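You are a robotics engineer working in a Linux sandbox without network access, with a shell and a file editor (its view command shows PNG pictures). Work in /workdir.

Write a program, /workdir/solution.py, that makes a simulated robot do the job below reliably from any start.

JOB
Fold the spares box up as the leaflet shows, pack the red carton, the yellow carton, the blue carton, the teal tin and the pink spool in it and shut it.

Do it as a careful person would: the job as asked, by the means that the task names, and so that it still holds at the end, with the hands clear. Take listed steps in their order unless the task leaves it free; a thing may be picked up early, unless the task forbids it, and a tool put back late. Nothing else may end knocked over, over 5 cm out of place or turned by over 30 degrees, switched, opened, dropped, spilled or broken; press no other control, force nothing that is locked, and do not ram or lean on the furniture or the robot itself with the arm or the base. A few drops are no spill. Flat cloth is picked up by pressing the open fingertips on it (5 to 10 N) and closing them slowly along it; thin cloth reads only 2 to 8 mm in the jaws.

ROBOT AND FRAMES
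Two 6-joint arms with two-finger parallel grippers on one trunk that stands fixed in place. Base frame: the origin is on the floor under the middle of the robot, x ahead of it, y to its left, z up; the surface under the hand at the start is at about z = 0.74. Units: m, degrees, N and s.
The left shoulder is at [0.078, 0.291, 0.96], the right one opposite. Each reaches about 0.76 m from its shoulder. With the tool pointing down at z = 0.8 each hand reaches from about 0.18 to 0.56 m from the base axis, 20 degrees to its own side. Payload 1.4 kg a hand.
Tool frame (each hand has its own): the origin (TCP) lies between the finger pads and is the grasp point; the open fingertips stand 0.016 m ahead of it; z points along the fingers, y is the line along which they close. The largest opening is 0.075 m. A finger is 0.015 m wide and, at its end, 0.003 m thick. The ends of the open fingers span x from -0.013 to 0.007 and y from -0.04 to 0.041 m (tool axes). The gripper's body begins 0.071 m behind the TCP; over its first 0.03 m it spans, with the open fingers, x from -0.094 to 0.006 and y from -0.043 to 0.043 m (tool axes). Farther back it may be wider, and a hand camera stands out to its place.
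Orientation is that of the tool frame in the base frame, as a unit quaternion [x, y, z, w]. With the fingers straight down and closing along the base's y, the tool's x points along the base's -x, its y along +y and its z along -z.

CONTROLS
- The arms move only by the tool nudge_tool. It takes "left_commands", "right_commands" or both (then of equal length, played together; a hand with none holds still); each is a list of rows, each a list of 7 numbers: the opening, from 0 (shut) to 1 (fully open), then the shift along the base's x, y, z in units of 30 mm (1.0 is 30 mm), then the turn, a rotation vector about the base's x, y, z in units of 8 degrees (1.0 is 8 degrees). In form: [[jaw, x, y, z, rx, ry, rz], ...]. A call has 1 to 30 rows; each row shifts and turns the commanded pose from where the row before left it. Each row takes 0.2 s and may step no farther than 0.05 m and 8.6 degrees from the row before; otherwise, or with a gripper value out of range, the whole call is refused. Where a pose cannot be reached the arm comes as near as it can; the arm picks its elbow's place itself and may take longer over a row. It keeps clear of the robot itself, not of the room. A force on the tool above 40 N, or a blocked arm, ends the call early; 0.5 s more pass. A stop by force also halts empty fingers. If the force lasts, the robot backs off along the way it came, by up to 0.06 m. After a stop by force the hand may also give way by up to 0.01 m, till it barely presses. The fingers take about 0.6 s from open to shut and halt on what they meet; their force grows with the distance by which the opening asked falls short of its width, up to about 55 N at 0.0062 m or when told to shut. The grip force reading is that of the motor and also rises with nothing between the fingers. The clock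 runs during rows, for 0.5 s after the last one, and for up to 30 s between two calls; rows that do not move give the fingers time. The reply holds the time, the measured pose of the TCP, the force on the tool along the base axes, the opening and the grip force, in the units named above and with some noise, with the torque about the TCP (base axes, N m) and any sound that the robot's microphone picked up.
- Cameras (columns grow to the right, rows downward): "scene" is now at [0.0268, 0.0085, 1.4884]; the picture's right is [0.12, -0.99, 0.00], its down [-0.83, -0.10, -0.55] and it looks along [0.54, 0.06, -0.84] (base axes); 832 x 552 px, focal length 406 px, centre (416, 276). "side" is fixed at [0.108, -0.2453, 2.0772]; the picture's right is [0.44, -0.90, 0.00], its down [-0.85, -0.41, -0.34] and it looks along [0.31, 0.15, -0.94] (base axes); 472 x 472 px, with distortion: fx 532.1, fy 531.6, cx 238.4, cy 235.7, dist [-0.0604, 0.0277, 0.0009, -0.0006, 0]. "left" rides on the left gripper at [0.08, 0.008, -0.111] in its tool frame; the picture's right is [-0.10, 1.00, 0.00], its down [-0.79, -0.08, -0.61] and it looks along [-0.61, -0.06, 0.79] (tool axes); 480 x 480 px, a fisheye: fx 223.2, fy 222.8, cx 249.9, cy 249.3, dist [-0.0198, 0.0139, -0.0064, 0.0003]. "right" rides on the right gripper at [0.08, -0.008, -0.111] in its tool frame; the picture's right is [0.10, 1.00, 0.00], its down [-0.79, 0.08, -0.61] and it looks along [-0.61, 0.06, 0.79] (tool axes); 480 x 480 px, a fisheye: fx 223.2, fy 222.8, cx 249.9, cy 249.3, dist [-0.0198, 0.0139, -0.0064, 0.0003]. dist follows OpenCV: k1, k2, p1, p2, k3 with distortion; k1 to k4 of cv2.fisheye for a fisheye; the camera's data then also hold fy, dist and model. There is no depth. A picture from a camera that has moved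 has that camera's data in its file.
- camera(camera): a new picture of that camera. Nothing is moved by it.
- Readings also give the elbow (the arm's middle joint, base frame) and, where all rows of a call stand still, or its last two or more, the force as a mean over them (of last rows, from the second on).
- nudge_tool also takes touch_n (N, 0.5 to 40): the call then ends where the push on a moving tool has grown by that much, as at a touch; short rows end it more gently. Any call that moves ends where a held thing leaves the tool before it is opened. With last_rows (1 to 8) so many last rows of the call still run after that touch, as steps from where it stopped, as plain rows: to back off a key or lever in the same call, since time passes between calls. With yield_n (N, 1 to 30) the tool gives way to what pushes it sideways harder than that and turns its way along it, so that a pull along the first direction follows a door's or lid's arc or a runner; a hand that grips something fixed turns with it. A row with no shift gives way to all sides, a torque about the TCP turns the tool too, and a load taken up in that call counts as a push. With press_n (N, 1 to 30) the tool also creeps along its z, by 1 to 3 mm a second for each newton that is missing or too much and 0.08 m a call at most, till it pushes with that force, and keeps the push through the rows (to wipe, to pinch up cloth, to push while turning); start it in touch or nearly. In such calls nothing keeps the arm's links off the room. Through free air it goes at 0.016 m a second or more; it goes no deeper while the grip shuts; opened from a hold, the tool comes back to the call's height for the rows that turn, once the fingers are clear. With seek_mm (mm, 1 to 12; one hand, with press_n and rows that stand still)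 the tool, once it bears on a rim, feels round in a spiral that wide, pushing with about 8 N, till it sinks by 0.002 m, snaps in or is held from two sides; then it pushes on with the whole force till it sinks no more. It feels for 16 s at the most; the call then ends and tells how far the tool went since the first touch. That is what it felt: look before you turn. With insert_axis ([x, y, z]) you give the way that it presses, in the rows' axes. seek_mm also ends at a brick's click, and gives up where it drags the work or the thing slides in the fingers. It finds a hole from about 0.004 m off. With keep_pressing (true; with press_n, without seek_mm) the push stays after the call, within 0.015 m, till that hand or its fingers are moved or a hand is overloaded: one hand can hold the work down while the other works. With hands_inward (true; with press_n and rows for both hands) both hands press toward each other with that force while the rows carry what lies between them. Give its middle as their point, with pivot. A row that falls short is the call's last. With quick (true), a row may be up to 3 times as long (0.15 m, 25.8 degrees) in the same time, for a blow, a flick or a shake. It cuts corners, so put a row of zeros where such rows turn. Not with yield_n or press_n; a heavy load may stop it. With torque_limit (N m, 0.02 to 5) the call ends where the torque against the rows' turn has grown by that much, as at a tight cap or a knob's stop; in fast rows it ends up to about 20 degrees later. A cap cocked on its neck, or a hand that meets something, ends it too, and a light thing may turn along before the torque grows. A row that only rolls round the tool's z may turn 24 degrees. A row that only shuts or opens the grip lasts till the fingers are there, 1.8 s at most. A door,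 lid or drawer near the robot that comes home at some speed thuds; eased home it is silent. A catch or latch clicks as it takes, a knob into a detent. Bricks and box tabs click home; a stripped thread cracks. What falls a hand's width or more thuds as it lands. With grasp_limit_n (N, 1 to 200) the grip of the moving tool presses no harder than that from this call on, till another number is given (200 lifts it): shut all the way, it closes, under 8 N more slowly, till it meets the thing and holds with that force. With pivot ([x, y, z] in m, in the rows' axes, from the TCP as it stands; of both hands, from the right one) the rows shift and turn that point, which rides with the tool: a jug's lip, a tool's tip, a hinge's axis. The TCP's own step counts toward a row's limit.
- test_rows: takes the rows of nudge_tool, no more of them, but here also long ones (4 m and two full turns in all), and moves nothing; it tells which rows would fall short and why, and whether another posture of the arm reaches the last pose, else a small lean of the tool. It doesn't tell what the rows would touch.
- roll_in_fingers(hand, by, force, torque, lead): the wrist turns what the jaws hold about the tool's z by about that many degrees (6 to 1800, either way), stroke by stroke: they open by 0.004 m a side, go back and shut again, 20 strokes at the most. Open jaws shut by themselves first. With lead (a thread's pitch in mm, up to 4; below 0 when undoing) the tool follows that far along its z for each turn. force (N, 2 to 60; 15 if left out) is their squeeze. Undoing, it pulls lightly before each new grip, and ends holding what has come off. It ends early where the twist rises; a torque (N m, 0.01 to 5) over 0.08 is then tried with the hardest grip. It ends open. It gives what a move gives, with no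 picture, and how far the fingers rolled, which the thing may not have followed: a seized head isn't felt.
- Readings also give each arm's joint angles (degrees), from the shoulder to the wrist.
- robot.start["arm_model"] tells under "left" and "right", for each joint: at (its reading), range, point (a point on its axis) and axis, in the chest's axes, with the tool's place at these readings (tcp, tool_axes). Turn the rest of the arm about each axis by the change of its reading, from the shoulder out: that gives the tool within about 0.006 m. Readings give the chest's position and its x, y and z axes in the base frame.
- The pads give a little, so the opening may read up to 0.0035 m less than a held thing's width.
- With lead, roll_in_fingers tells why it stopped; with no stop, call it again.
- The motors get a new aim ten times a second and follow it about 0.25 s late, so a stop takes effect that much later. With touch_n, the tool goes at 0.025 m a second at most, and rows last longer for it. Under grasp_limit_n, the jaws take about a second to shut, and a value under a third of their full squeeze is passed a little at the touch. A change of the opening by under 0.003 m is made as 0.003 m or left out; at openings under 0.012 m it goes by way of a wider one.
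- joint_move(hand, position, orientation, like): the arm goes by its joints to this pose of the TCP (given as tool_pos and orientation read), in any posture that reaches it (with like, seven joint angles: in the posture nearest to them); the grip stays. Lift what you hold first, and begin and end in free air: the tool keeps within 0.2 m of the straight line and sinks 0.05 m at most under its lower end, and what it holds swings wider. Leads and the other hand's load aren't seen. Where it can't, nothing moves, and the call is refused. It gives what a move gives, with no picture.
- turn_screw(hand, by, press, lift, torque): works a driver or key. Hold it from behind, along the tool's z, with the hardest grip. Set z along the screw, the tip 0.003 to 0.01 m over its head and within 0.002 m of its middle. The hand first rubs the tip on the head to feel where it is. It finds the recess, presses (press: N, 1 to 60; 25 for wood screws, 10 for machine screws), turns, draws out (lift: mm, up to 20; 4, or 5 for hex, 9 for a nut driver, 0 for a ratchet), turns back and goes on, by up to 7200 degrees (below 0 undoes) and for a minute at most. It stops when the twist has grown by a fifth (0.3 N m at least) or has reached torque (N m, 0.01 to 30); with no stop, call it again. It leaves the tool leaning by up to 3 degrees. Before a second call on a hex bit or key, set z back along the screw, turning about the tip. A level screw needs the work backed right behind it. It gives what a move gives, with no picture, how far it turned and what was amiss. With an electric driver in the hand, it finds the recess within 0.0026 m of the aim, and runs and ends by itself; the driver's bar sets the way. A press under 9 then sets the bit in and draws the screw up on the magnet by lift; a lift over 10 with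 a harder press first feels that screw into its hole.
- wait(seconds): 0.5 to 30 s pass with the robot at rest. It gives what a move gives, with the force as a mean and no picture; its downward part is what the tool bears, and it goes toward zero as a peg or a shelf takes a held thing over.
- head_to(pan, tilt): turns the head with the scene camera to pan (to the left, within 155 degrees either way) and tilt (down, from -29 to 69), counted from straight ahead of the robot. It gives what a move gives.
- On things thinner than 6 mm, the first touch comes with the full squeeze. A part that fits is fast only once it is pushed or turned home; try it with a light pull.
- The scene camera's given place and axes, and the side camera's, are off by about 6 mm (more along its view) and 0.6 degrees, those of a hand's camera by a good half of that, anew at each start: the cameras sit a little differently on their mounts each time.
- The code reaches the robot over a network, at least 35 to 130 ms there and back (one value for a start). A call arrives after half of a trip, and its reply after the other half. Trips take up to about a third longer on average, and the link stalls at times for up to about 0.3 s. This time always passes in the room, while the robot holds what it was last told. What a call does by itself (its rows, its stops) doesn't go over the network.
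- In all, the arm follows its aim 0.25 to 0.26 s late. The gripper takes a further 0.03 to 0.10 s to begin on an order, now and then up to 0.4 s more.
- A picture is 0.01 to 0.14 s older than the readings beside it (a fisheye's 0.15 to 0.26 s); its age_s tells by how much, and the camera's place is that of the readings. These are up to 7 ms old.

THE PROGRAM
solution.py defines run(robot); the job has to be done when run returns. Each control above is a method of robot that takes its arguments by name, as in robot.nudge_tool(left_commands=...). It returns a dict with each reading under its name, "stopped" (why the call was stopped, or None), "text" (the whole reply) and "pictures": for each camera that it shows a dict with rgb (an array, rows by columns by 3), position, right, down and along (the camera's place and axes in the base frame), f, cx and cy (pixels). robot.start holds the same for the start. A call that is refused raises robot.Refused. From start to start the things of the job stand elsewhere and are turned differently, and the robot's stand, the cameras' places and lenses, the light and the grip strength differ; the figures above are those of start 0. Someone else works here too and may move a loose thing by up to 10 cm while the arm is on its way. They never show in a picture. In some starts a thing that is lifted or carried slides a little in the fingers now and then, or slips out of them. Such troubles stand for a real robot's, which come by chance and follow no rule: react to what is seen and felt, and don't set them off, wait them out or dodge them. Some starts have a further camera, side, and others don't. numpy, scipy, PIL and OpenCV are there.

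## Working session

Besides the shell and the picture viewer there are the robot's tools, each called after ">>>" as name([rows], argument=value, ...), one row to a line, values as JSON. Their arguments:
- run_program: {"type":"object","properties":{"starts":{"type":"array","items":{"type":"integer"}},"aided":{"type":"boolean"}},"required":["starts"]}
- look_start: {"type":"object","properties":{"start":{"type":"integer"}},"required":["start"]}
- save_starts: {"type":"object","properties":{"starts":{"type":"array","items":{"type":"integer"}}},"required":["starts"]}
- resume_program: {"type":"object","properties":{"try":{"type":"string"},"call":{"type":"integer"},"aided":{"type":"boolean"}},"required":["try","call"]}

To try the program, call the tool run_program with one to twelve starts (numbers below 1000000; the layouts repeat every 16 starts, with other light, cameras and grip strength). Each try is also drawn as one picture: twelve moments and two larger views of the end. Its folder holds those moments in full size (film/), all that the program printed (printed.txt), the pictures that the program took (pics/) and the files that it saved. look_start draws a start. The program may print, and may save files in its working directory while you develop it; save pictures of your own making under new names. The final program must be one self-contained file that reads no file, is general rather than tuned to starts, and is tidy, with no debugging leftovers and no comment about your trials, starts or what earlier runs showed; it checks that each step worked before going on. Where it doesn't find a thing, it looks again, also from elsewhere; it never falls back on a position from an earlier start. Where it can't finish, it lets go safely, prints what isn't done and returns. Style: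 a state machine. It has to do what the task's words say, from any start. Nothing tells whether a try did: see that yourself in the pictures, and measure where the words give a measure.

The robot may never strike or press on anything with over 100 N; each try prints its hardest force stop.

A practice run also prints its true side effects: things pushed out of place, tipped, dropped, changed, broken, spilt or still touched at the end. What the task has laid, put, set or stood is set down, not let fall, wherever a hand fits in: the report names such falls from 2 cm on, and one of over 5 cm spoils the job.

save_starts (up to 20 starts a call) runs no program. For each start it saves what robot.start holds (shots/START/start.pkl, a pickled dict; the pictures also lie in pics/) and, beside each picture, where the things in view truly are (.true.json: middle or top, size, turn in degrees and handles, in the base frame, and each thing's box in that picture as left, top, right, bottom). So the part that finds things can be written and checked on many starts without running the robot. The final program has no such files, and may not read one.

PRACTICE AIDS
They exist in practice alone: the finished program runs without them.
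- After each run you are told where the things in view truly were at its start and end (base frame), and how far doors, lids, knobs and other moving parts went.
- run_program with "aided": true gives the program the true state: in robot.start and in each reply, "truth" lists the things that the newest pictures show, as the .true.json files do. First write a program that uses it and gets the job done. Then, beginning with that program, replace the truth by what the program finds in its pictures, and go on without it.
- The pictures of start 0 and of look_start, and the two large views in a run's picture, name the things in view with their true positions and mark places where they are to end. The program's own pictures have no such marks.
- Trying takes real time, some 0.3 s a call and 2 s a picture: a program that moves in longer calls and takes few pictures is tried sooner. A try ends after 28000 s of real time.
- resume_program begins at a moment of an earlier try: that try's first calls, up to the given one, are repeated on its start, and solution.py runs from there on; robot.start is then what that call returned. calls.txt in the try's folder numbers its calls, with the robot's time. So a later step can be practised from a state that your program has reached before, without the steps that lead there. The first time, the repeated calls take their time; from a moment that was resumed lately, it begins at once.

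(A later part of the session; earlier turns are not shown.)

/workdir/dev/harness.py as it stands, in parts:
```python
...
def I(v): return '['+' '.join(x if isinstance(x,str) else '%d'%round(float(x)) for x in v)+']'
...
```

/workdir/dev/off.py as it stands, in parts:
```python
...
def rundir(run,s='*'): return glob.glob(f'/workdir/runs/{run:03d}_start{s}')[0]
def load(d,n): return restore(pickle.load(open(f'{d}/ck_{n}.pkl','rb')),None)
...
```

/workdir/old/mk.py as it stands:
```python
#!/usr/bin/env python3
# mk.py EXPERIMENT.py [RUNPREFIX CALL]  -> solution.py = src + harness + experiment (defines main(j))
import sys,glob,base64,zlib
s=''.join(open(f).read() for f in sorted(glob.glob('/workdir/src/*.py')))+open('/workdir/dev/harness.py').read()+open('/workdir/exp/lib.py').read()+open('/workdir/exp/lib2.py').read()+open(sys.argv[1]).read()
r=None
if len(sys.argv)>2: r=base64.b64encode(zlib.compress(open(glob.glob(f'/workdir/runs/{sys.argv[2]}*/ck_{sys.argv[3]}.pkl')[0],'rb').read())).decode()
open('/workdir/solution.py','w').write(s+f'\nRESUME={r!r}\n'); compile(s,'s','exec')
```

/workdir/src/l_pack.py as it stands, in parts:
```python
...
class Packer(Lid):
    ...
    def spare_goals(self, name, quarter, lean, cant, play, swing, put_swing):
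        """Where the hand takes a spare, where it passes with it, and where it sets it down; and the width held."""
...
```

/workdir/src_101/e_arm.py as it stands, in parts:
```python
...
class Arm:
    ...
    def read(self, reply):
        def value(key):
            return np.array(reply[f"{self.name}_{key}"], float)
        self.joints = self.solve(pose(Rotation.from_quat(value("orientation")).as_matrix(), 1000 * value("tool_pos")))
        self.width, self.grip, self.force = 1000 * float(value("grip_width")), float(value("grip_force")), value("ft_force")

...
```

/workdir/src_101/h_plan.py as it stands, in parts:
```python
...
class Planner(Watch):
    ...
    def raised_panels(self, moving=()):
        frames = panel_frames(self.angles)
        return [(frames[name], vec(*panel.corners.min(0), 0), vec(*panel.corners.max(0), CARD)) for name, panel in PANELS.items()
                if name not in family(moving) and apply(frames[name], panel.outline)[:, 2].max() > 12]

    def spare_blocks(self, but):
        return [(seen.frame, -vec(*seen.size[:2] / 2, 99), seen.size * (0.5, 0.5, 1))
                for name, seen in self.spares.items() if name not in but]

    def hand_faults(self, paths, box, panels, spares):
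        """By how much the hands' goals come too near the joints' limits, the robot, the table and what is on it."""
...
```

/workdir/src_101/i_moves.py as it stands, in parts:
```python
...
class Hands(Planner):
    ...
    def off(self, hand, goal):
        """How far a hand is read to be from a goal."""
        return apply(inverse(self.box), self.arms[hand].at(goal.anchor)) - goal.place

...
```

```bash
cd /workdir && for s in 67 75; do echo == $s; f=runs/106_start$s/log.txt; grep -B1 "lay_down" $f | cut -c1-130 | sed 's/^ *//' | head -24; done; grep "plan.*pack_spare \(teal\|pink\)" runs/106_start71/log.txt | head -4; sed -n '/^BALLS\|^RADII\|^HAND\|^PARTS/,+1p' src/e_arm.py | head; sed -n '/def balls/,/return/p' src/e_arm.py; sed -n 1,30p src/e_arm.py | cut -c1-170
```

```text
== 67
176 pack_spare+20 L[-83 366 4] off[-1 0 -1] F[0 0 0] w21.7 g11 
plan  lay_down teal tin 0.0/0 [1 0 10] at [336 -141 -18]  0s
177 lay_down+7 L[-83 366 14] off[1 1 1] F[-1 0 2] w29.7 g0 
178 lay_down+8 L[-91 403 54] off[0 0 0] F[1 0 -1] w29.7 g0 
== 75
200 pack_spare+20 L[15 301 5] off[0 0 0] F[0 0 1] w21.8 g11 
plan  lay_down teal tin 0.0/0 [-1 0 10] at [375 -129 2]  0s
201 lay_down+7 L[15 301 15] off[2 2 1] F[1 1 0] w29.6 g0 
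202 lay_down+8 L[-19 284 55] off[1 1 0] F[0 1 -1] w29.6 g0 
    plan  pack_spare teal tin 136.0/16 [0 20 0 20 0 22] at [311 -183 -14]  1s
    plan free pack_spare teal tin 115.0/14 [0 12 -4 21 -1 43] at [303 -113 -14] {'lbody': 2} 1s
    plan  pack_spare pink spool 147.3/17 [180 38 0 20 0 20] at [311 -184 -14]  1s
    plan free pack_spare pink spool 102.3/13 [180 18 4 20 -2 19] at [299 -112 -14]  3s
HAND_BALLS = np.array(
    [(-40, 0, -168, 37, 0), (-44, 0, -133, 33, 0), (-65, 0, -92, 28, 0), (-20, 0, -92, 28, 0), (35, 0, -111, 12, 0), (84, 0, -115, 21, 0)]
RADII = np.r_[50, 75, 42, 36, 52, 40, HAND_BALLS[:, 3]]

    def balls(self, joints, openings, errors):
        """Centres of the balls that stand for the arm's bulk, for a list of postures."""
        tools, points, hinges = self.chain(joints + errors[:6])
        elbow, cuff, wrist = points[:, 2], points[:, 3], points[:, 4]
        forearm = 0.94 * (elbow - cuff) + 0.23 * np.cross(hinges[:, 2], elbow - cuff)
        limb = [elbow, *(cuff + forearm * share for share in (0.86, 0.53, 0.26, 0)), wrist - 65 * hinges[:, 4]]
        hand = HAND_BALLS[:, :3] + np.reshape(openings, (-1, 1, 1)) / 2 * HAND_BALLS[:, 4:] * Y
        return apply(self.skew(errors), np.concatenate([np.stack(limb, 1), apply(tools, hand)], 1))
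# ---------------------------------------------------------------- an arm

OPEN = 75.0
TIP = vec(0, 0, 15.5)
STIFFNESS = vec(80, 80, 80, 10, 10, 10) * 1000 * np.pi / 180  # N mm per degree
WRIST, CUFF, FOREARM_KINK = vec(-44.4, 0, -166.3), 74.0, 13.77
LIMITS = np.array([(-148, -88, 24, -88, -88, -118), (148, 118, 175, 88, 88, 118)], float)
LAG = vec(0.1, 0.27, 0.15, 0.13, 0.14, 0.13)  # by how much friction keeps each joint behind its aim
NOD_STOP = 84.0
FARTHEST_AIM = 215.0  # an arm that trails its aim by much more counts as blocked
# balls that fill the hand, the fingers' ends last: centre in the tool frame, radius, and the jaw they ride on
HAND_BALLS = np.array(
    [(-40, 0, -168, 37, 0), (-44, 0, -133, 33, 0), (-65, 0, -92, 28, 0), (-20, 0, -92, 28, 0), (35, 0, -111, 12, 0), (84, 0, -115, 21, 0)]
    + [(x, s * y, z, radius, s * rides) for x, y, z, radius, rides in (
        (-6, 38, -64, 14, 0), (-44, 38, -64, 14, 0), (-82, 38, -64, 14, 0), (-8, 13, -56, 15, 1), (-45, 13, -54, 15, 1),
        (-80, 6, -56, 12, 1), (-4, 8, -33, 10, 1), (-38, 7, -33, 10, 1), (-1, 3, -11, 6, 1), (-22, 3, -11, 6, 1), (-1, 1, 10, 4, 1))
       for s in (-1, 1)], float)
RADII = np.r_[50, 75, 42, 36, 52, 40, HAND_BALLS[:, 3]]


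def room(joints):
    """By how many degrees postures stay clear of the joints' limits, and of having the wrist over the shoulder."""
    return np.minimum(np.minimum(joints - LIMITS[0], LIMITS[1] - joints).min(-1), joints[..., 1] + joints[..., 2] / 2 - 5)


class Goal:
    """Puts a point of the tool (anchor) at a place, with the tool's axes, its opening and the force it exerts."""

    def __init__(self, place, axes, opening=0.0, anchor=TIP, force=(0, 0, 0)):
        self.place, self.axes, self.opening = np.array(place, float), axes, float(opening)
```

```bash
cd /workdir && f=runs/106_start75/log.txt; n=$(grep -n "TROUBLE stopped in row 14" $f | cut -d: -f1); sed -n "$((n-12)),$((n+8))p" $f | cut -c1-170; python3 - <<'E'
exec(open('/workdir/dev/off.py').read())
d=rundir(106,71); n=sorted(int(p.split('_')[-1][:-4]) for p in glob.glob(d+'/ck_*'))[-2]
j=load(d,n)
for name,v in (('teal tin',(0,20,0,20,0,22)),('pink spool',(180,38,0,20,0,20))):
    g,_=j.spare_goals(name,*v); F=j.hand_faults({'left':g},j.box,j.raised_panels(),j.spare_blocks([name])); print({k:I(x) for k,x in F.items() if x.max()>1})
E
```

```text
    220 stow+14 L[-42 -43 8] off[0 1 -2] F[0 0 0] w50.3 g0 
    221 stow+15 L[-42 -43 89] off[0 1 -4] F[-1 2 -1] w50.3 g0 
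    224 look 19 287 0.92 d[0 0 0] err[-2 1 -1]  0s
@ 224 pack t=431
    spare 83  red carton [-1 30] 0.67 h22 err[0 1 -1]
    spare 83  yellow carton [-65 34] 0.57 h22 err[0 0 1]
    spare 83  blue carton [59 32] 0.73 h22 err[0 1 0]
    spare 83  teal tin [-40 -39] 0.66 h22 err[2 -1 0]
    spare 83  pink spool [106 307] 0.70 h54 err[-3 2 0]
    plan  pack_spare pink spool 1.0/0 [180 33 0 20 0 20] at [374 -129 2]  0s
= pack_spare pink spool 1.0/0 [180 33 0 20 0 20] at [374 -129 2]  
! 226 ['stopped in row 14 (left hand): the force on the tool passed its limit at 40 N (the readings are from after the stop); the commanded pose is now the measured one']
# TROUBLE stopped in row 14 (left hand): the force on the tool passed its limit at 40 N (the readings are from after the stop); the commanded pose is now the measured one
@ 226 recover t=437
    227 let_go+7 L[108 328 55]off[0 0 0]F[0 0 0] R[-161 -434 210]off[0 0 0]F[1 1 0] 
    228 withdraw+5 L[108 327 55] off[1 -1 1] F[0 0 1] w49.9 g0 
    plan  look_out 0.0/0 [-45 20 0 170 130] at [374 -129 2]  0s
    233 look 20 334 0.92 d[0 0 0] err[-2 1 -1]  0s
@ 233 pack t=451
    spare 86  red carton [-1 30] 0.67 h22 err[0 1 -1]
    spare 86  yellow carton [-65 34] 0.57 h22 err[0 0 1]
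{}
{('left', 'things'): '[0 0 0 0 11]'}
```

```bash
cd /workdir; ls; wc -l src/*; cat src/l_pack*
```

```text
dev
exp
final_101.py
lg
lq
mk.py
old
pics
runs
sh1
shots
sm
solution.py
src
src_099
src_101
src_old
src_old2
start0
   103 src/a_geometry.py
   125 src/b_model.py
    50 src/c_picture.py
   206 src/d_fit.py
   124 src/d_spares.py
   195 src/e_arm.py
   151 src/f_rig.py
   118 src/g_watch.py
   183 src/h_plan.py
   278 src/i_moves.py
   336 src/j_tray.py
   252 src/k_lid.py
   130 src/l_pack.py
   207 src/m_machine.py
  2458 total
# ---------------------------------------------------------------- packing

CARRY_HEIGHT, GENTLE_GRIP = 88.0, 10


class Packer(Lid):
    """Puts the spares into the tray with the left hand."""

    def __init__(self, robot):
        super().__init__(robot)
        self.picked_at = None
        self.dispute = None, None  # the head's and the hand's sighting of a spare, when they last differed

    def is_inside(self, name):
        seen = self.spares[name]
        u, v, z = apply(inverse(self.box) @ seen.frame, SPARES[name].corners(seen.size)).T
        return np.abs(u).max() < 93 and -84 < v.min() and v.max() < 75 and z.max() < 45

    def search_spare(self, name):
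        """Looks for a spare with the hand's camera from several places."""
        for u, v in ((0, 60), (0, 250), (120, 180), (-120, 180)):
            self.look_out(u, v)
            seen = self.sight(name, self.view("left"), apply(self.box, (u, v, 0)), 220)
            if seen:
                self.spares[name] = seen
                break
        self.park("left")
        if name not in self.spares:
            raise Trouble(f"the {name} is nowhere to be seen")

    def spare_goals(self, name, quarter, lean, cant, play, swing, put_swing):
        """Where the hand takes a spare, where it passes with it, and where it sets it down; and the width held."""
        seen, spare = self.spares[name], SPARES[name]
        local = inverse(self.box) @ seen.frame
        reach = bearing(local[:3, 3] - apply(inverse(self.box), self.arms["left"].base))
        lengthwise = quarter % 180 > 0
        width, put_yaw = seen.size[1 - lengthwise], 90 * lengthwise - 90 + put_swing * seen.round
        yaw = reach + (swing if seen.round else wrap(bearing(local[:3, 0]) + quarter - reach))
        on_floor = within(PANELS["floor"].corners, local[:2, 3])
        height = 4 + 26 * abs(sin(cant))
        pick = Goal(local[:3, 3] + Z * (height + CARD * on_floor), stance(yaw, lean) @ turn(X * cant), min(width + play, OPEN))
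        put = Goal(spare.slot + (0, -3 * lengthwise, height - 0.5), stance(put_yaw, lean), width + 8)
        between = Goal((pick.place + put.place) / 2, stance((yaw + put_yaw) / 2, lean), width)
        return [pick, *(goal.but(Z * (CARRY_HEIGHT - goal.place[2])) for goal in (pick, between, put)), put], width

    def pack_spare(self, name):
        def make(quarter, *values):
            goals, _ = self.spare_goals(name, quarter, *values)
            return {"left": [*goals, goals[-2].but((6, -6, 0))], "toll": (3 + 9 * on_end) * (quarter % 180 > 0)}
        disputed = self.spares[name].agrees(self.dispute[0], 5)
        if disputed:  # it hasn't moved, so glare or shade has misled one of the cameras
            self.spares[name] = max(filter(None, self.dispute), key=lambda seen: seen.match)
        on_end = self.spares[name].size[2] == SPARES[name].size[0]
        quarters = [(0,)] if self.spares[name].round else [(0,), (90,), (180,), (270,)]
        values = self.arrange(make, [(15, 14), (0, 6), (20, 5), (0, 50), (20, 40)], quarters, [name])
        (pick, *_), _ = self.spare_goals(name, *values)
        self.travel("left", pick)
        self.confirm("left")
        self.go("left", pick.but(Z * (self.spares[name].size[2] + 14)), speed=70, rest=2)
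        self.close_look(name, disputed)
        (pick, *way, put), width = self.spare_goals(name, *values)
        pick = pick.but(self.settle("left", pick.but(Z * (self.spares[name].size[2] + 4))))
        self.go("left", pick, speed=50, rest=1)
        if self.off("left", pick)[2] > 8:
            raise Trouble(f"the fingers don't get round the {name}")
        self.go("left", pick.but(opening=0), rest=4, grasp_limit_n=GENTLE_GRIP)
        if (on_end or SPARES[name].round) and self.holds(SPARES[name].size[2]):
            self.lay_down(name, pick)
        else:
            self.stow(name, width, pick, way, put)
        self.review("left")

    def lay_down(self, name, pick):
        """Tips a spare that is held by its faces beyond its balance, and lets it sink on to one of them."""
        def make(sign, swing, lean):
            axes = stance(bearing(pick.axes[:, 1]) - 90 + swing, lean) @ turn(X * sign * 42)
            tipped = pick.but(Z * 10, axes=axes, opening=SPARES[name].size[2] + 8)
            return {"left": [tipped, tipped.back(55)]}
        tipped, clear = make(*self.choose(make, [(0, 30), (10, 8)], SIGNS, [name]).values)["left"]
        self.go("left", pick.but(Z * 12, opening=0), tipped.but(opening=0), tipped, speed=60, rest=2)
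        self.go("left", clear)

    def stow(self, name, width, pick, way, put):
        """Carries a spare that has just been taken to its slot, and sets it down there."""
        self.check_hold(name, width)
        self.picked_at, self.rig.carrying = pick.moved(self.box), True
        self.go("left", *(goal.but(opening=0) for goal in way), speed=90)
        if np.linalg.norm(self.off("left", way[-1])[:2]) > 8:
            raise Trouble(f"the {name} has met something on its way")
        shift = self.settle("left", way[-1].but(opening=0))
        self.check_hold(name, width)
        self.go("left", put.but(shift, opening=0), speed=50, rest=1)
        self.check_hold(name, width)
        if self.off("left", put)[2] > 7:
            raise Trouble(f"the {name} doesn't go down into its place")
        self.rig.carrying = False
        self.go("left", put.but(shift), rest=2)
        self.go("left", way[-1].but(shift), speed=80)
        self.packed.append(name)

    def close_look(self, name, disputed):
        """Checks with the hand's camera that a spare is still in its place, and centres it between the fingers."""
        before = self.spares[name]
        seen = self.sight(name, self.view("left"), before.frame[:3, 3], 110)
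        if not before.agrees(seen, 15):
            if not disputed:
                self.dispute = before, seen
                raise Trouble(f"the {name} isn't where it was seen")
        elif seen.match > 0.45:
            *shift, yaw = before.way_to(seen)
            across = unit((inverse(before.frame) @ self.arms["left"].tool)[:2, 1])
            self.spares[name] = Sighting(slid(before.frame, *across * (across @ shift), yaw), before.size)

    def holds(self, width):
        return abs(self.arms["left"].width + 1.5 - width) <= 6

    def check_hold(self, name, width):
        if not self.holds(width):
            raise Trouble(f"the {name} isn't in the hand")

    def put_back(self):
        """Sets a spare that is still in the hand down where it was taken."""
        here, pick = self.here("left"), self.picked_at.moved(inverse(self.box))
        self.go("left", here.but(opening=0), rest=6)  # empty jaws take this long to meet
        if self.arms["left"].width > 12:
            way = [goal.but(Z * (CARRY_HEIGHT - goal.place[2])) for goal in (here, pick)] + [pick]
            self.go("left", *(goal.but(opening=0) for goal in way), speed=60, rest=1)
            self.go("left", pick, rest=2)
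```

```bash
cd /workdir; cat src/m_machine*; cat mk.py
```

```text
# ---------------------------------------------------------------- the state machine

class State(Enum):
    """The states, the job's own in their order, each with its purpose and how many turns it may take."""
    SURVEY = "finding the flat box", 4
    CALIBRATE = "calibrating the arms", 7
    SIDES = "raising the sides", 18
    EARS = "folding the ears in", 22
    FRONT_WALL = "raising the front wall", 12
    ROLL_OVER = "rolling the inner wall over", 9
    TABS = "locking the tabs", 9
    LID = "raising the lid", 7
    WINGS = "folding the wings", 18
    FLAP = "folding the flap", 12
    PACK = "packing the spares", 30
    SHUT = "shutting the lid", 10
    RECOVER = "getting the hands clear", 4
    DONE = "done", 0
    GIVEN_UP = "given up", 0

    def __init__(self, purpose, turns):
        self.purpose, self.turns = purpose, turns


class Job(Packer):
    """Each state checks whether its part is done and then hands on; else it makes one attempt and comes round again."""

    def __init__(self, robot):
        super().__init__(robot)
        self.stage, self.calibrated, self.turns, self.attempts = State.SURVEY, set(), Counter(), Counter()

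    def run(self):
        handlers = {
            State.SURVEY: self.survey, State.CALIBRATE: self.calibrate_arms, State.SIDES: self.sides, State.EARS: self.ears,
            State.FRONT_WALL: self.front_wall, State.ROLL_OVER: self.inner_wall, State.TABS: self.tabs, State.LID: self.lid,
            State.WINGS: self.wings, State.FLAP: self.flap, State.PACK: self.pack, State.SHUT: self.shut, State.RECOVER: self.recover}
        state = self.stage
        while state in handlers:
            self.turns[state] += 1
            if state not in (State.RECOVER, self.stage):
                self.rig.shortfalls = 0
            if state is not State.RECOVER:
                self.stage, self.turns[State.RECOVER] = state, 0
            try:
                state = handlers[state]() if self.turns[state] <= state.turns else State.GIVEN_UP
            except (Trouble, ValueError) as trouble:
                print(f"Trouble while {state.purpose}: {trouble}")
                state = State.RECOVER
        if state is State.DONE:
            print("The box is folded, packed and shut.")
        else:
            self.give_up()

    def survey(self):
        self.rig.move({hand: [goal] for hand, goal in PARKED.items()}, 150, free=True)
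        self.find_flat_box()
        self.find_spares()
        return State.CALIBRATE

    def calibrate_arms(self):
        hand = next((hand for hand in HANDS if hand not in self.calibrated), None)
        if hand is None:
            return State.SIDES
        self.attempts[hand] += 1
        before, agreed = self.box, self.calibrate(hand, self.attempts[hand])
        self.look()
        if agreed and self.moved_by(before) < 5:
            self.calibrated.add(hand)
        else:
            self.arms[hand].errors *= 0
        return State.CALIBRATE

    def sides(self):
        order = ("near side", "far side") if self.box[0, 3] > 405 else ("far side", "near side")
        name = next((name for name in order if self.angles[name] < 85), None)
        if name is None:
            return State.EARS
        if self.angles[name] > 15 or self.start_side(name):
            self.sweep_side(name)
        return State.SIDES

    def splayed(self, names, least):
        """A part that stands out too far; the more folds of it have fallen just short, the less is asked."""
        return next((name for name in names if self.angles[name] < least - np.clip(4 * self.attempts[name] - 4, 0, 8)), None)

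    def ears(self):
        name = self.splayed(EARS, 81)
        if name is None:
            return State.FRONT_WALL
        self.fold_ear(name)
        self.attempts[name] += 68 < self.angles[name] < 81
        return State.EARS

    def front_wall(self):
        if self.angles["front"] > 28:
            return State.ROLL_OVER
        if self.front_slope() > 10 or self.start_front():
            self.lift_front()
        return State.FRONT_WALL

    def inner_wall(self):
        if self.is_rolled():
            return State.TABS
        self.roll_over()
        return State.ROLL_OVER

    def is_rolled(self):
        return self.angles["front"] > 78 and self.angles["top"] + self.angles["inner"] > 150

    def tabs(self):
        if self.is_rolled():
            self.press_tabs()
        if not self.is_rolled():
            return State.ROLL_OVER
        if self.rig.clicks >= 2:
            self.angles.update(TRAY)
            self.rigid = tuple(TRAY)
            return State.LID
        self.seat_tabs()
        return State.TABS

    def lid(self):
        if self.angles["back"] > 22 and self.elevation() > 28:
            return State.WINGS
        self.raise_lid()
        return State.LID

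    def wings(self):
        name = self.splayed(WINGS, 83)
        if name is None:
            return State.FLAP
        try:
            self.fold_wing(name)
        except Cramped:
            if self.packed:
                raise
            return State.PACK  # with the spares out of the way there is more room
        self.attempts[name] += 72 < self.angles[name] < 83
        return State.WINGS

    def flap(self):
        if self.angles["flap"] > 65:
            return State.PACK
        self.fold_flap(141 + 5 * np.clip(self.attempts["flap"] - 1, 0, 3))
        self.attempts["flap"] += self.angles["flap"] > 50
        return State.FLAP

    def pack(self):
        self.find_spares()
        for name in SPARES:
            if name not in self.spares:
                self.search_spare(name)
            if name in self.packed and not self.is_inside(name):
                self.packed.remove(name)
        name = min((name for name in SPARES if name not in self.packed), key=lambda name: self.attempts[name], default=None)
        if name is None:
            return State.SHUT if self.angles["flap"] > 65 else State.WINGS
        try:
            self.pack_spare(name)
        except Cramped:
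            self.attempts[name] += 1  # the others go first, which makes room
            raise
        return State.PACK

    def shut(self):
        if self.is_tucked() and self.angles["back"] > 81 and self.elevation() > 173 and self.likeness > 0.8:
            self.find_spares()
            if not any(seen.match > 0.5 for seen in self.spares.values()):
                return State.DONE
            self.guesses = AJAR
            raise Trouble("spares are still to be seen")
        if not self.is_tucked() and (self.splayed(WINGS, 83) or self.angles["flap"] < 60):
            return State.WINGS
        self.shut_lid()
        return State.SHUT

    def recover(self):
        if self.box is not None:
            self.let_go()
            if len(self.calibrated) == len(HANDS):
                self.look_out(0, 170)
            self.review(*(hand for hand in HANDS if not self.is_parked(hand)), slack=12)
        return self.stage

    def let_go(self):
        """Frees both hands as far as it can be done."""
        if self.rig.carrying:
            with suppress(Trouble):
                self.put_back()
            self.rig.carrying = False
        with suppress(Trouble):
            self.go_both(self.eased("left"), self.eased("right"), speed=60)
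        for hand in sorted(HANDS[::-1], key=lambda hand: self.headroom(hand) < -10):
            for move in (self.withdraw, self.park):
                with suppress(Trouble):
                    if not self.is_parked(hand):
                        move(hand)

    def give_up(self):
        if self.box is not None:
            self.let_go()
        states, first = list(State), State.WINGS if self.stage is State.PACK and self.angles["flap"] <= 65 else self.stage
        print("Not done:", ", ".join(state.purpose for state in states[states.index(first):states.index(State.RECOVER)]))


def run(robot):
    Job(robot).run()
#!/usr/bin/env python3
# mk.py final | mk.py [stop=HANDLER[:N]] [split=FUNC[+LINE],..] [RUN:START:CALL ...]  -> solution.py
import sys,glob,base64,zlib,pickle
a=sys.argv[1:]
s=''.join(open(f).read() for f in sorted(glob.glob('/workdir/src/*.py')))
if a!=['final']:
    stop=a.pop(0)[5:] if a and a[0].startswith('stop=') else None
    split=a.pop(0)[6:].split(',') if a and a[0].startswith('split=') else ()
    cks=[pickle.load(open('/workdir/runs/%03d_start%d/ck_%d.pkl'%tuple(map(int,x.split(':'))),'rb')) for x in a]
    r=base64.b64encode(zlib.compress(pickle.dumps(cks))).decode() if a else None
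    s+=open('/workdir/dev/harness.py').read()+f'\nSTOP={stop!r}\nRESUME={r!r}\nSPLIT={split!r}\n'
open('/workdir/solution.py','w').write(s); compile(s,'s','exec')
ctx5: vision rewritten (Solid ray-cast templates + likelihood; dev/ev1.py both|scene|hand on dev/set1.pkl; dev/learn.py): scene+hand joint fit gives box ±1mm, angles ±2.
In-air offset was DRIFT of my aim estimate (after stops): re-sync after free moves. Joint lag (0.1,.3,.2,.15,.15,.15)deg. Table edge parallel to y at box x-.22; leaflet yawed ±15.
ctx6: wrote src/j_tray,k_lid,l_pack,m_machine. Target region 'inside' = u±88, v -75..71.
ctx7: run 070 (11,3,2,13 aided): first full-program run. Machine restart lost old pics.
ctx7: sweep slipped off at ~100deg (arm 5.5mm/N, ff overshoot) -> closed-loop trace(). Roll-over jammed (tabs on floor) with tip z=17 -> go down past IW end, lean 7 inside. Planner: random multi-start. dev/ed.py (sub/between edit helpers), dev/fakeall.sh. Dry run 14/16 (7 far wing -> pack-first fallback idea; 14 red carton near deck; 12 blue far).
Run 071 (11,3,2,13): sides+ears OK on all 4; roll-over failed on 3 of 4; 13 got to wings (recover loop 'fell short').
```

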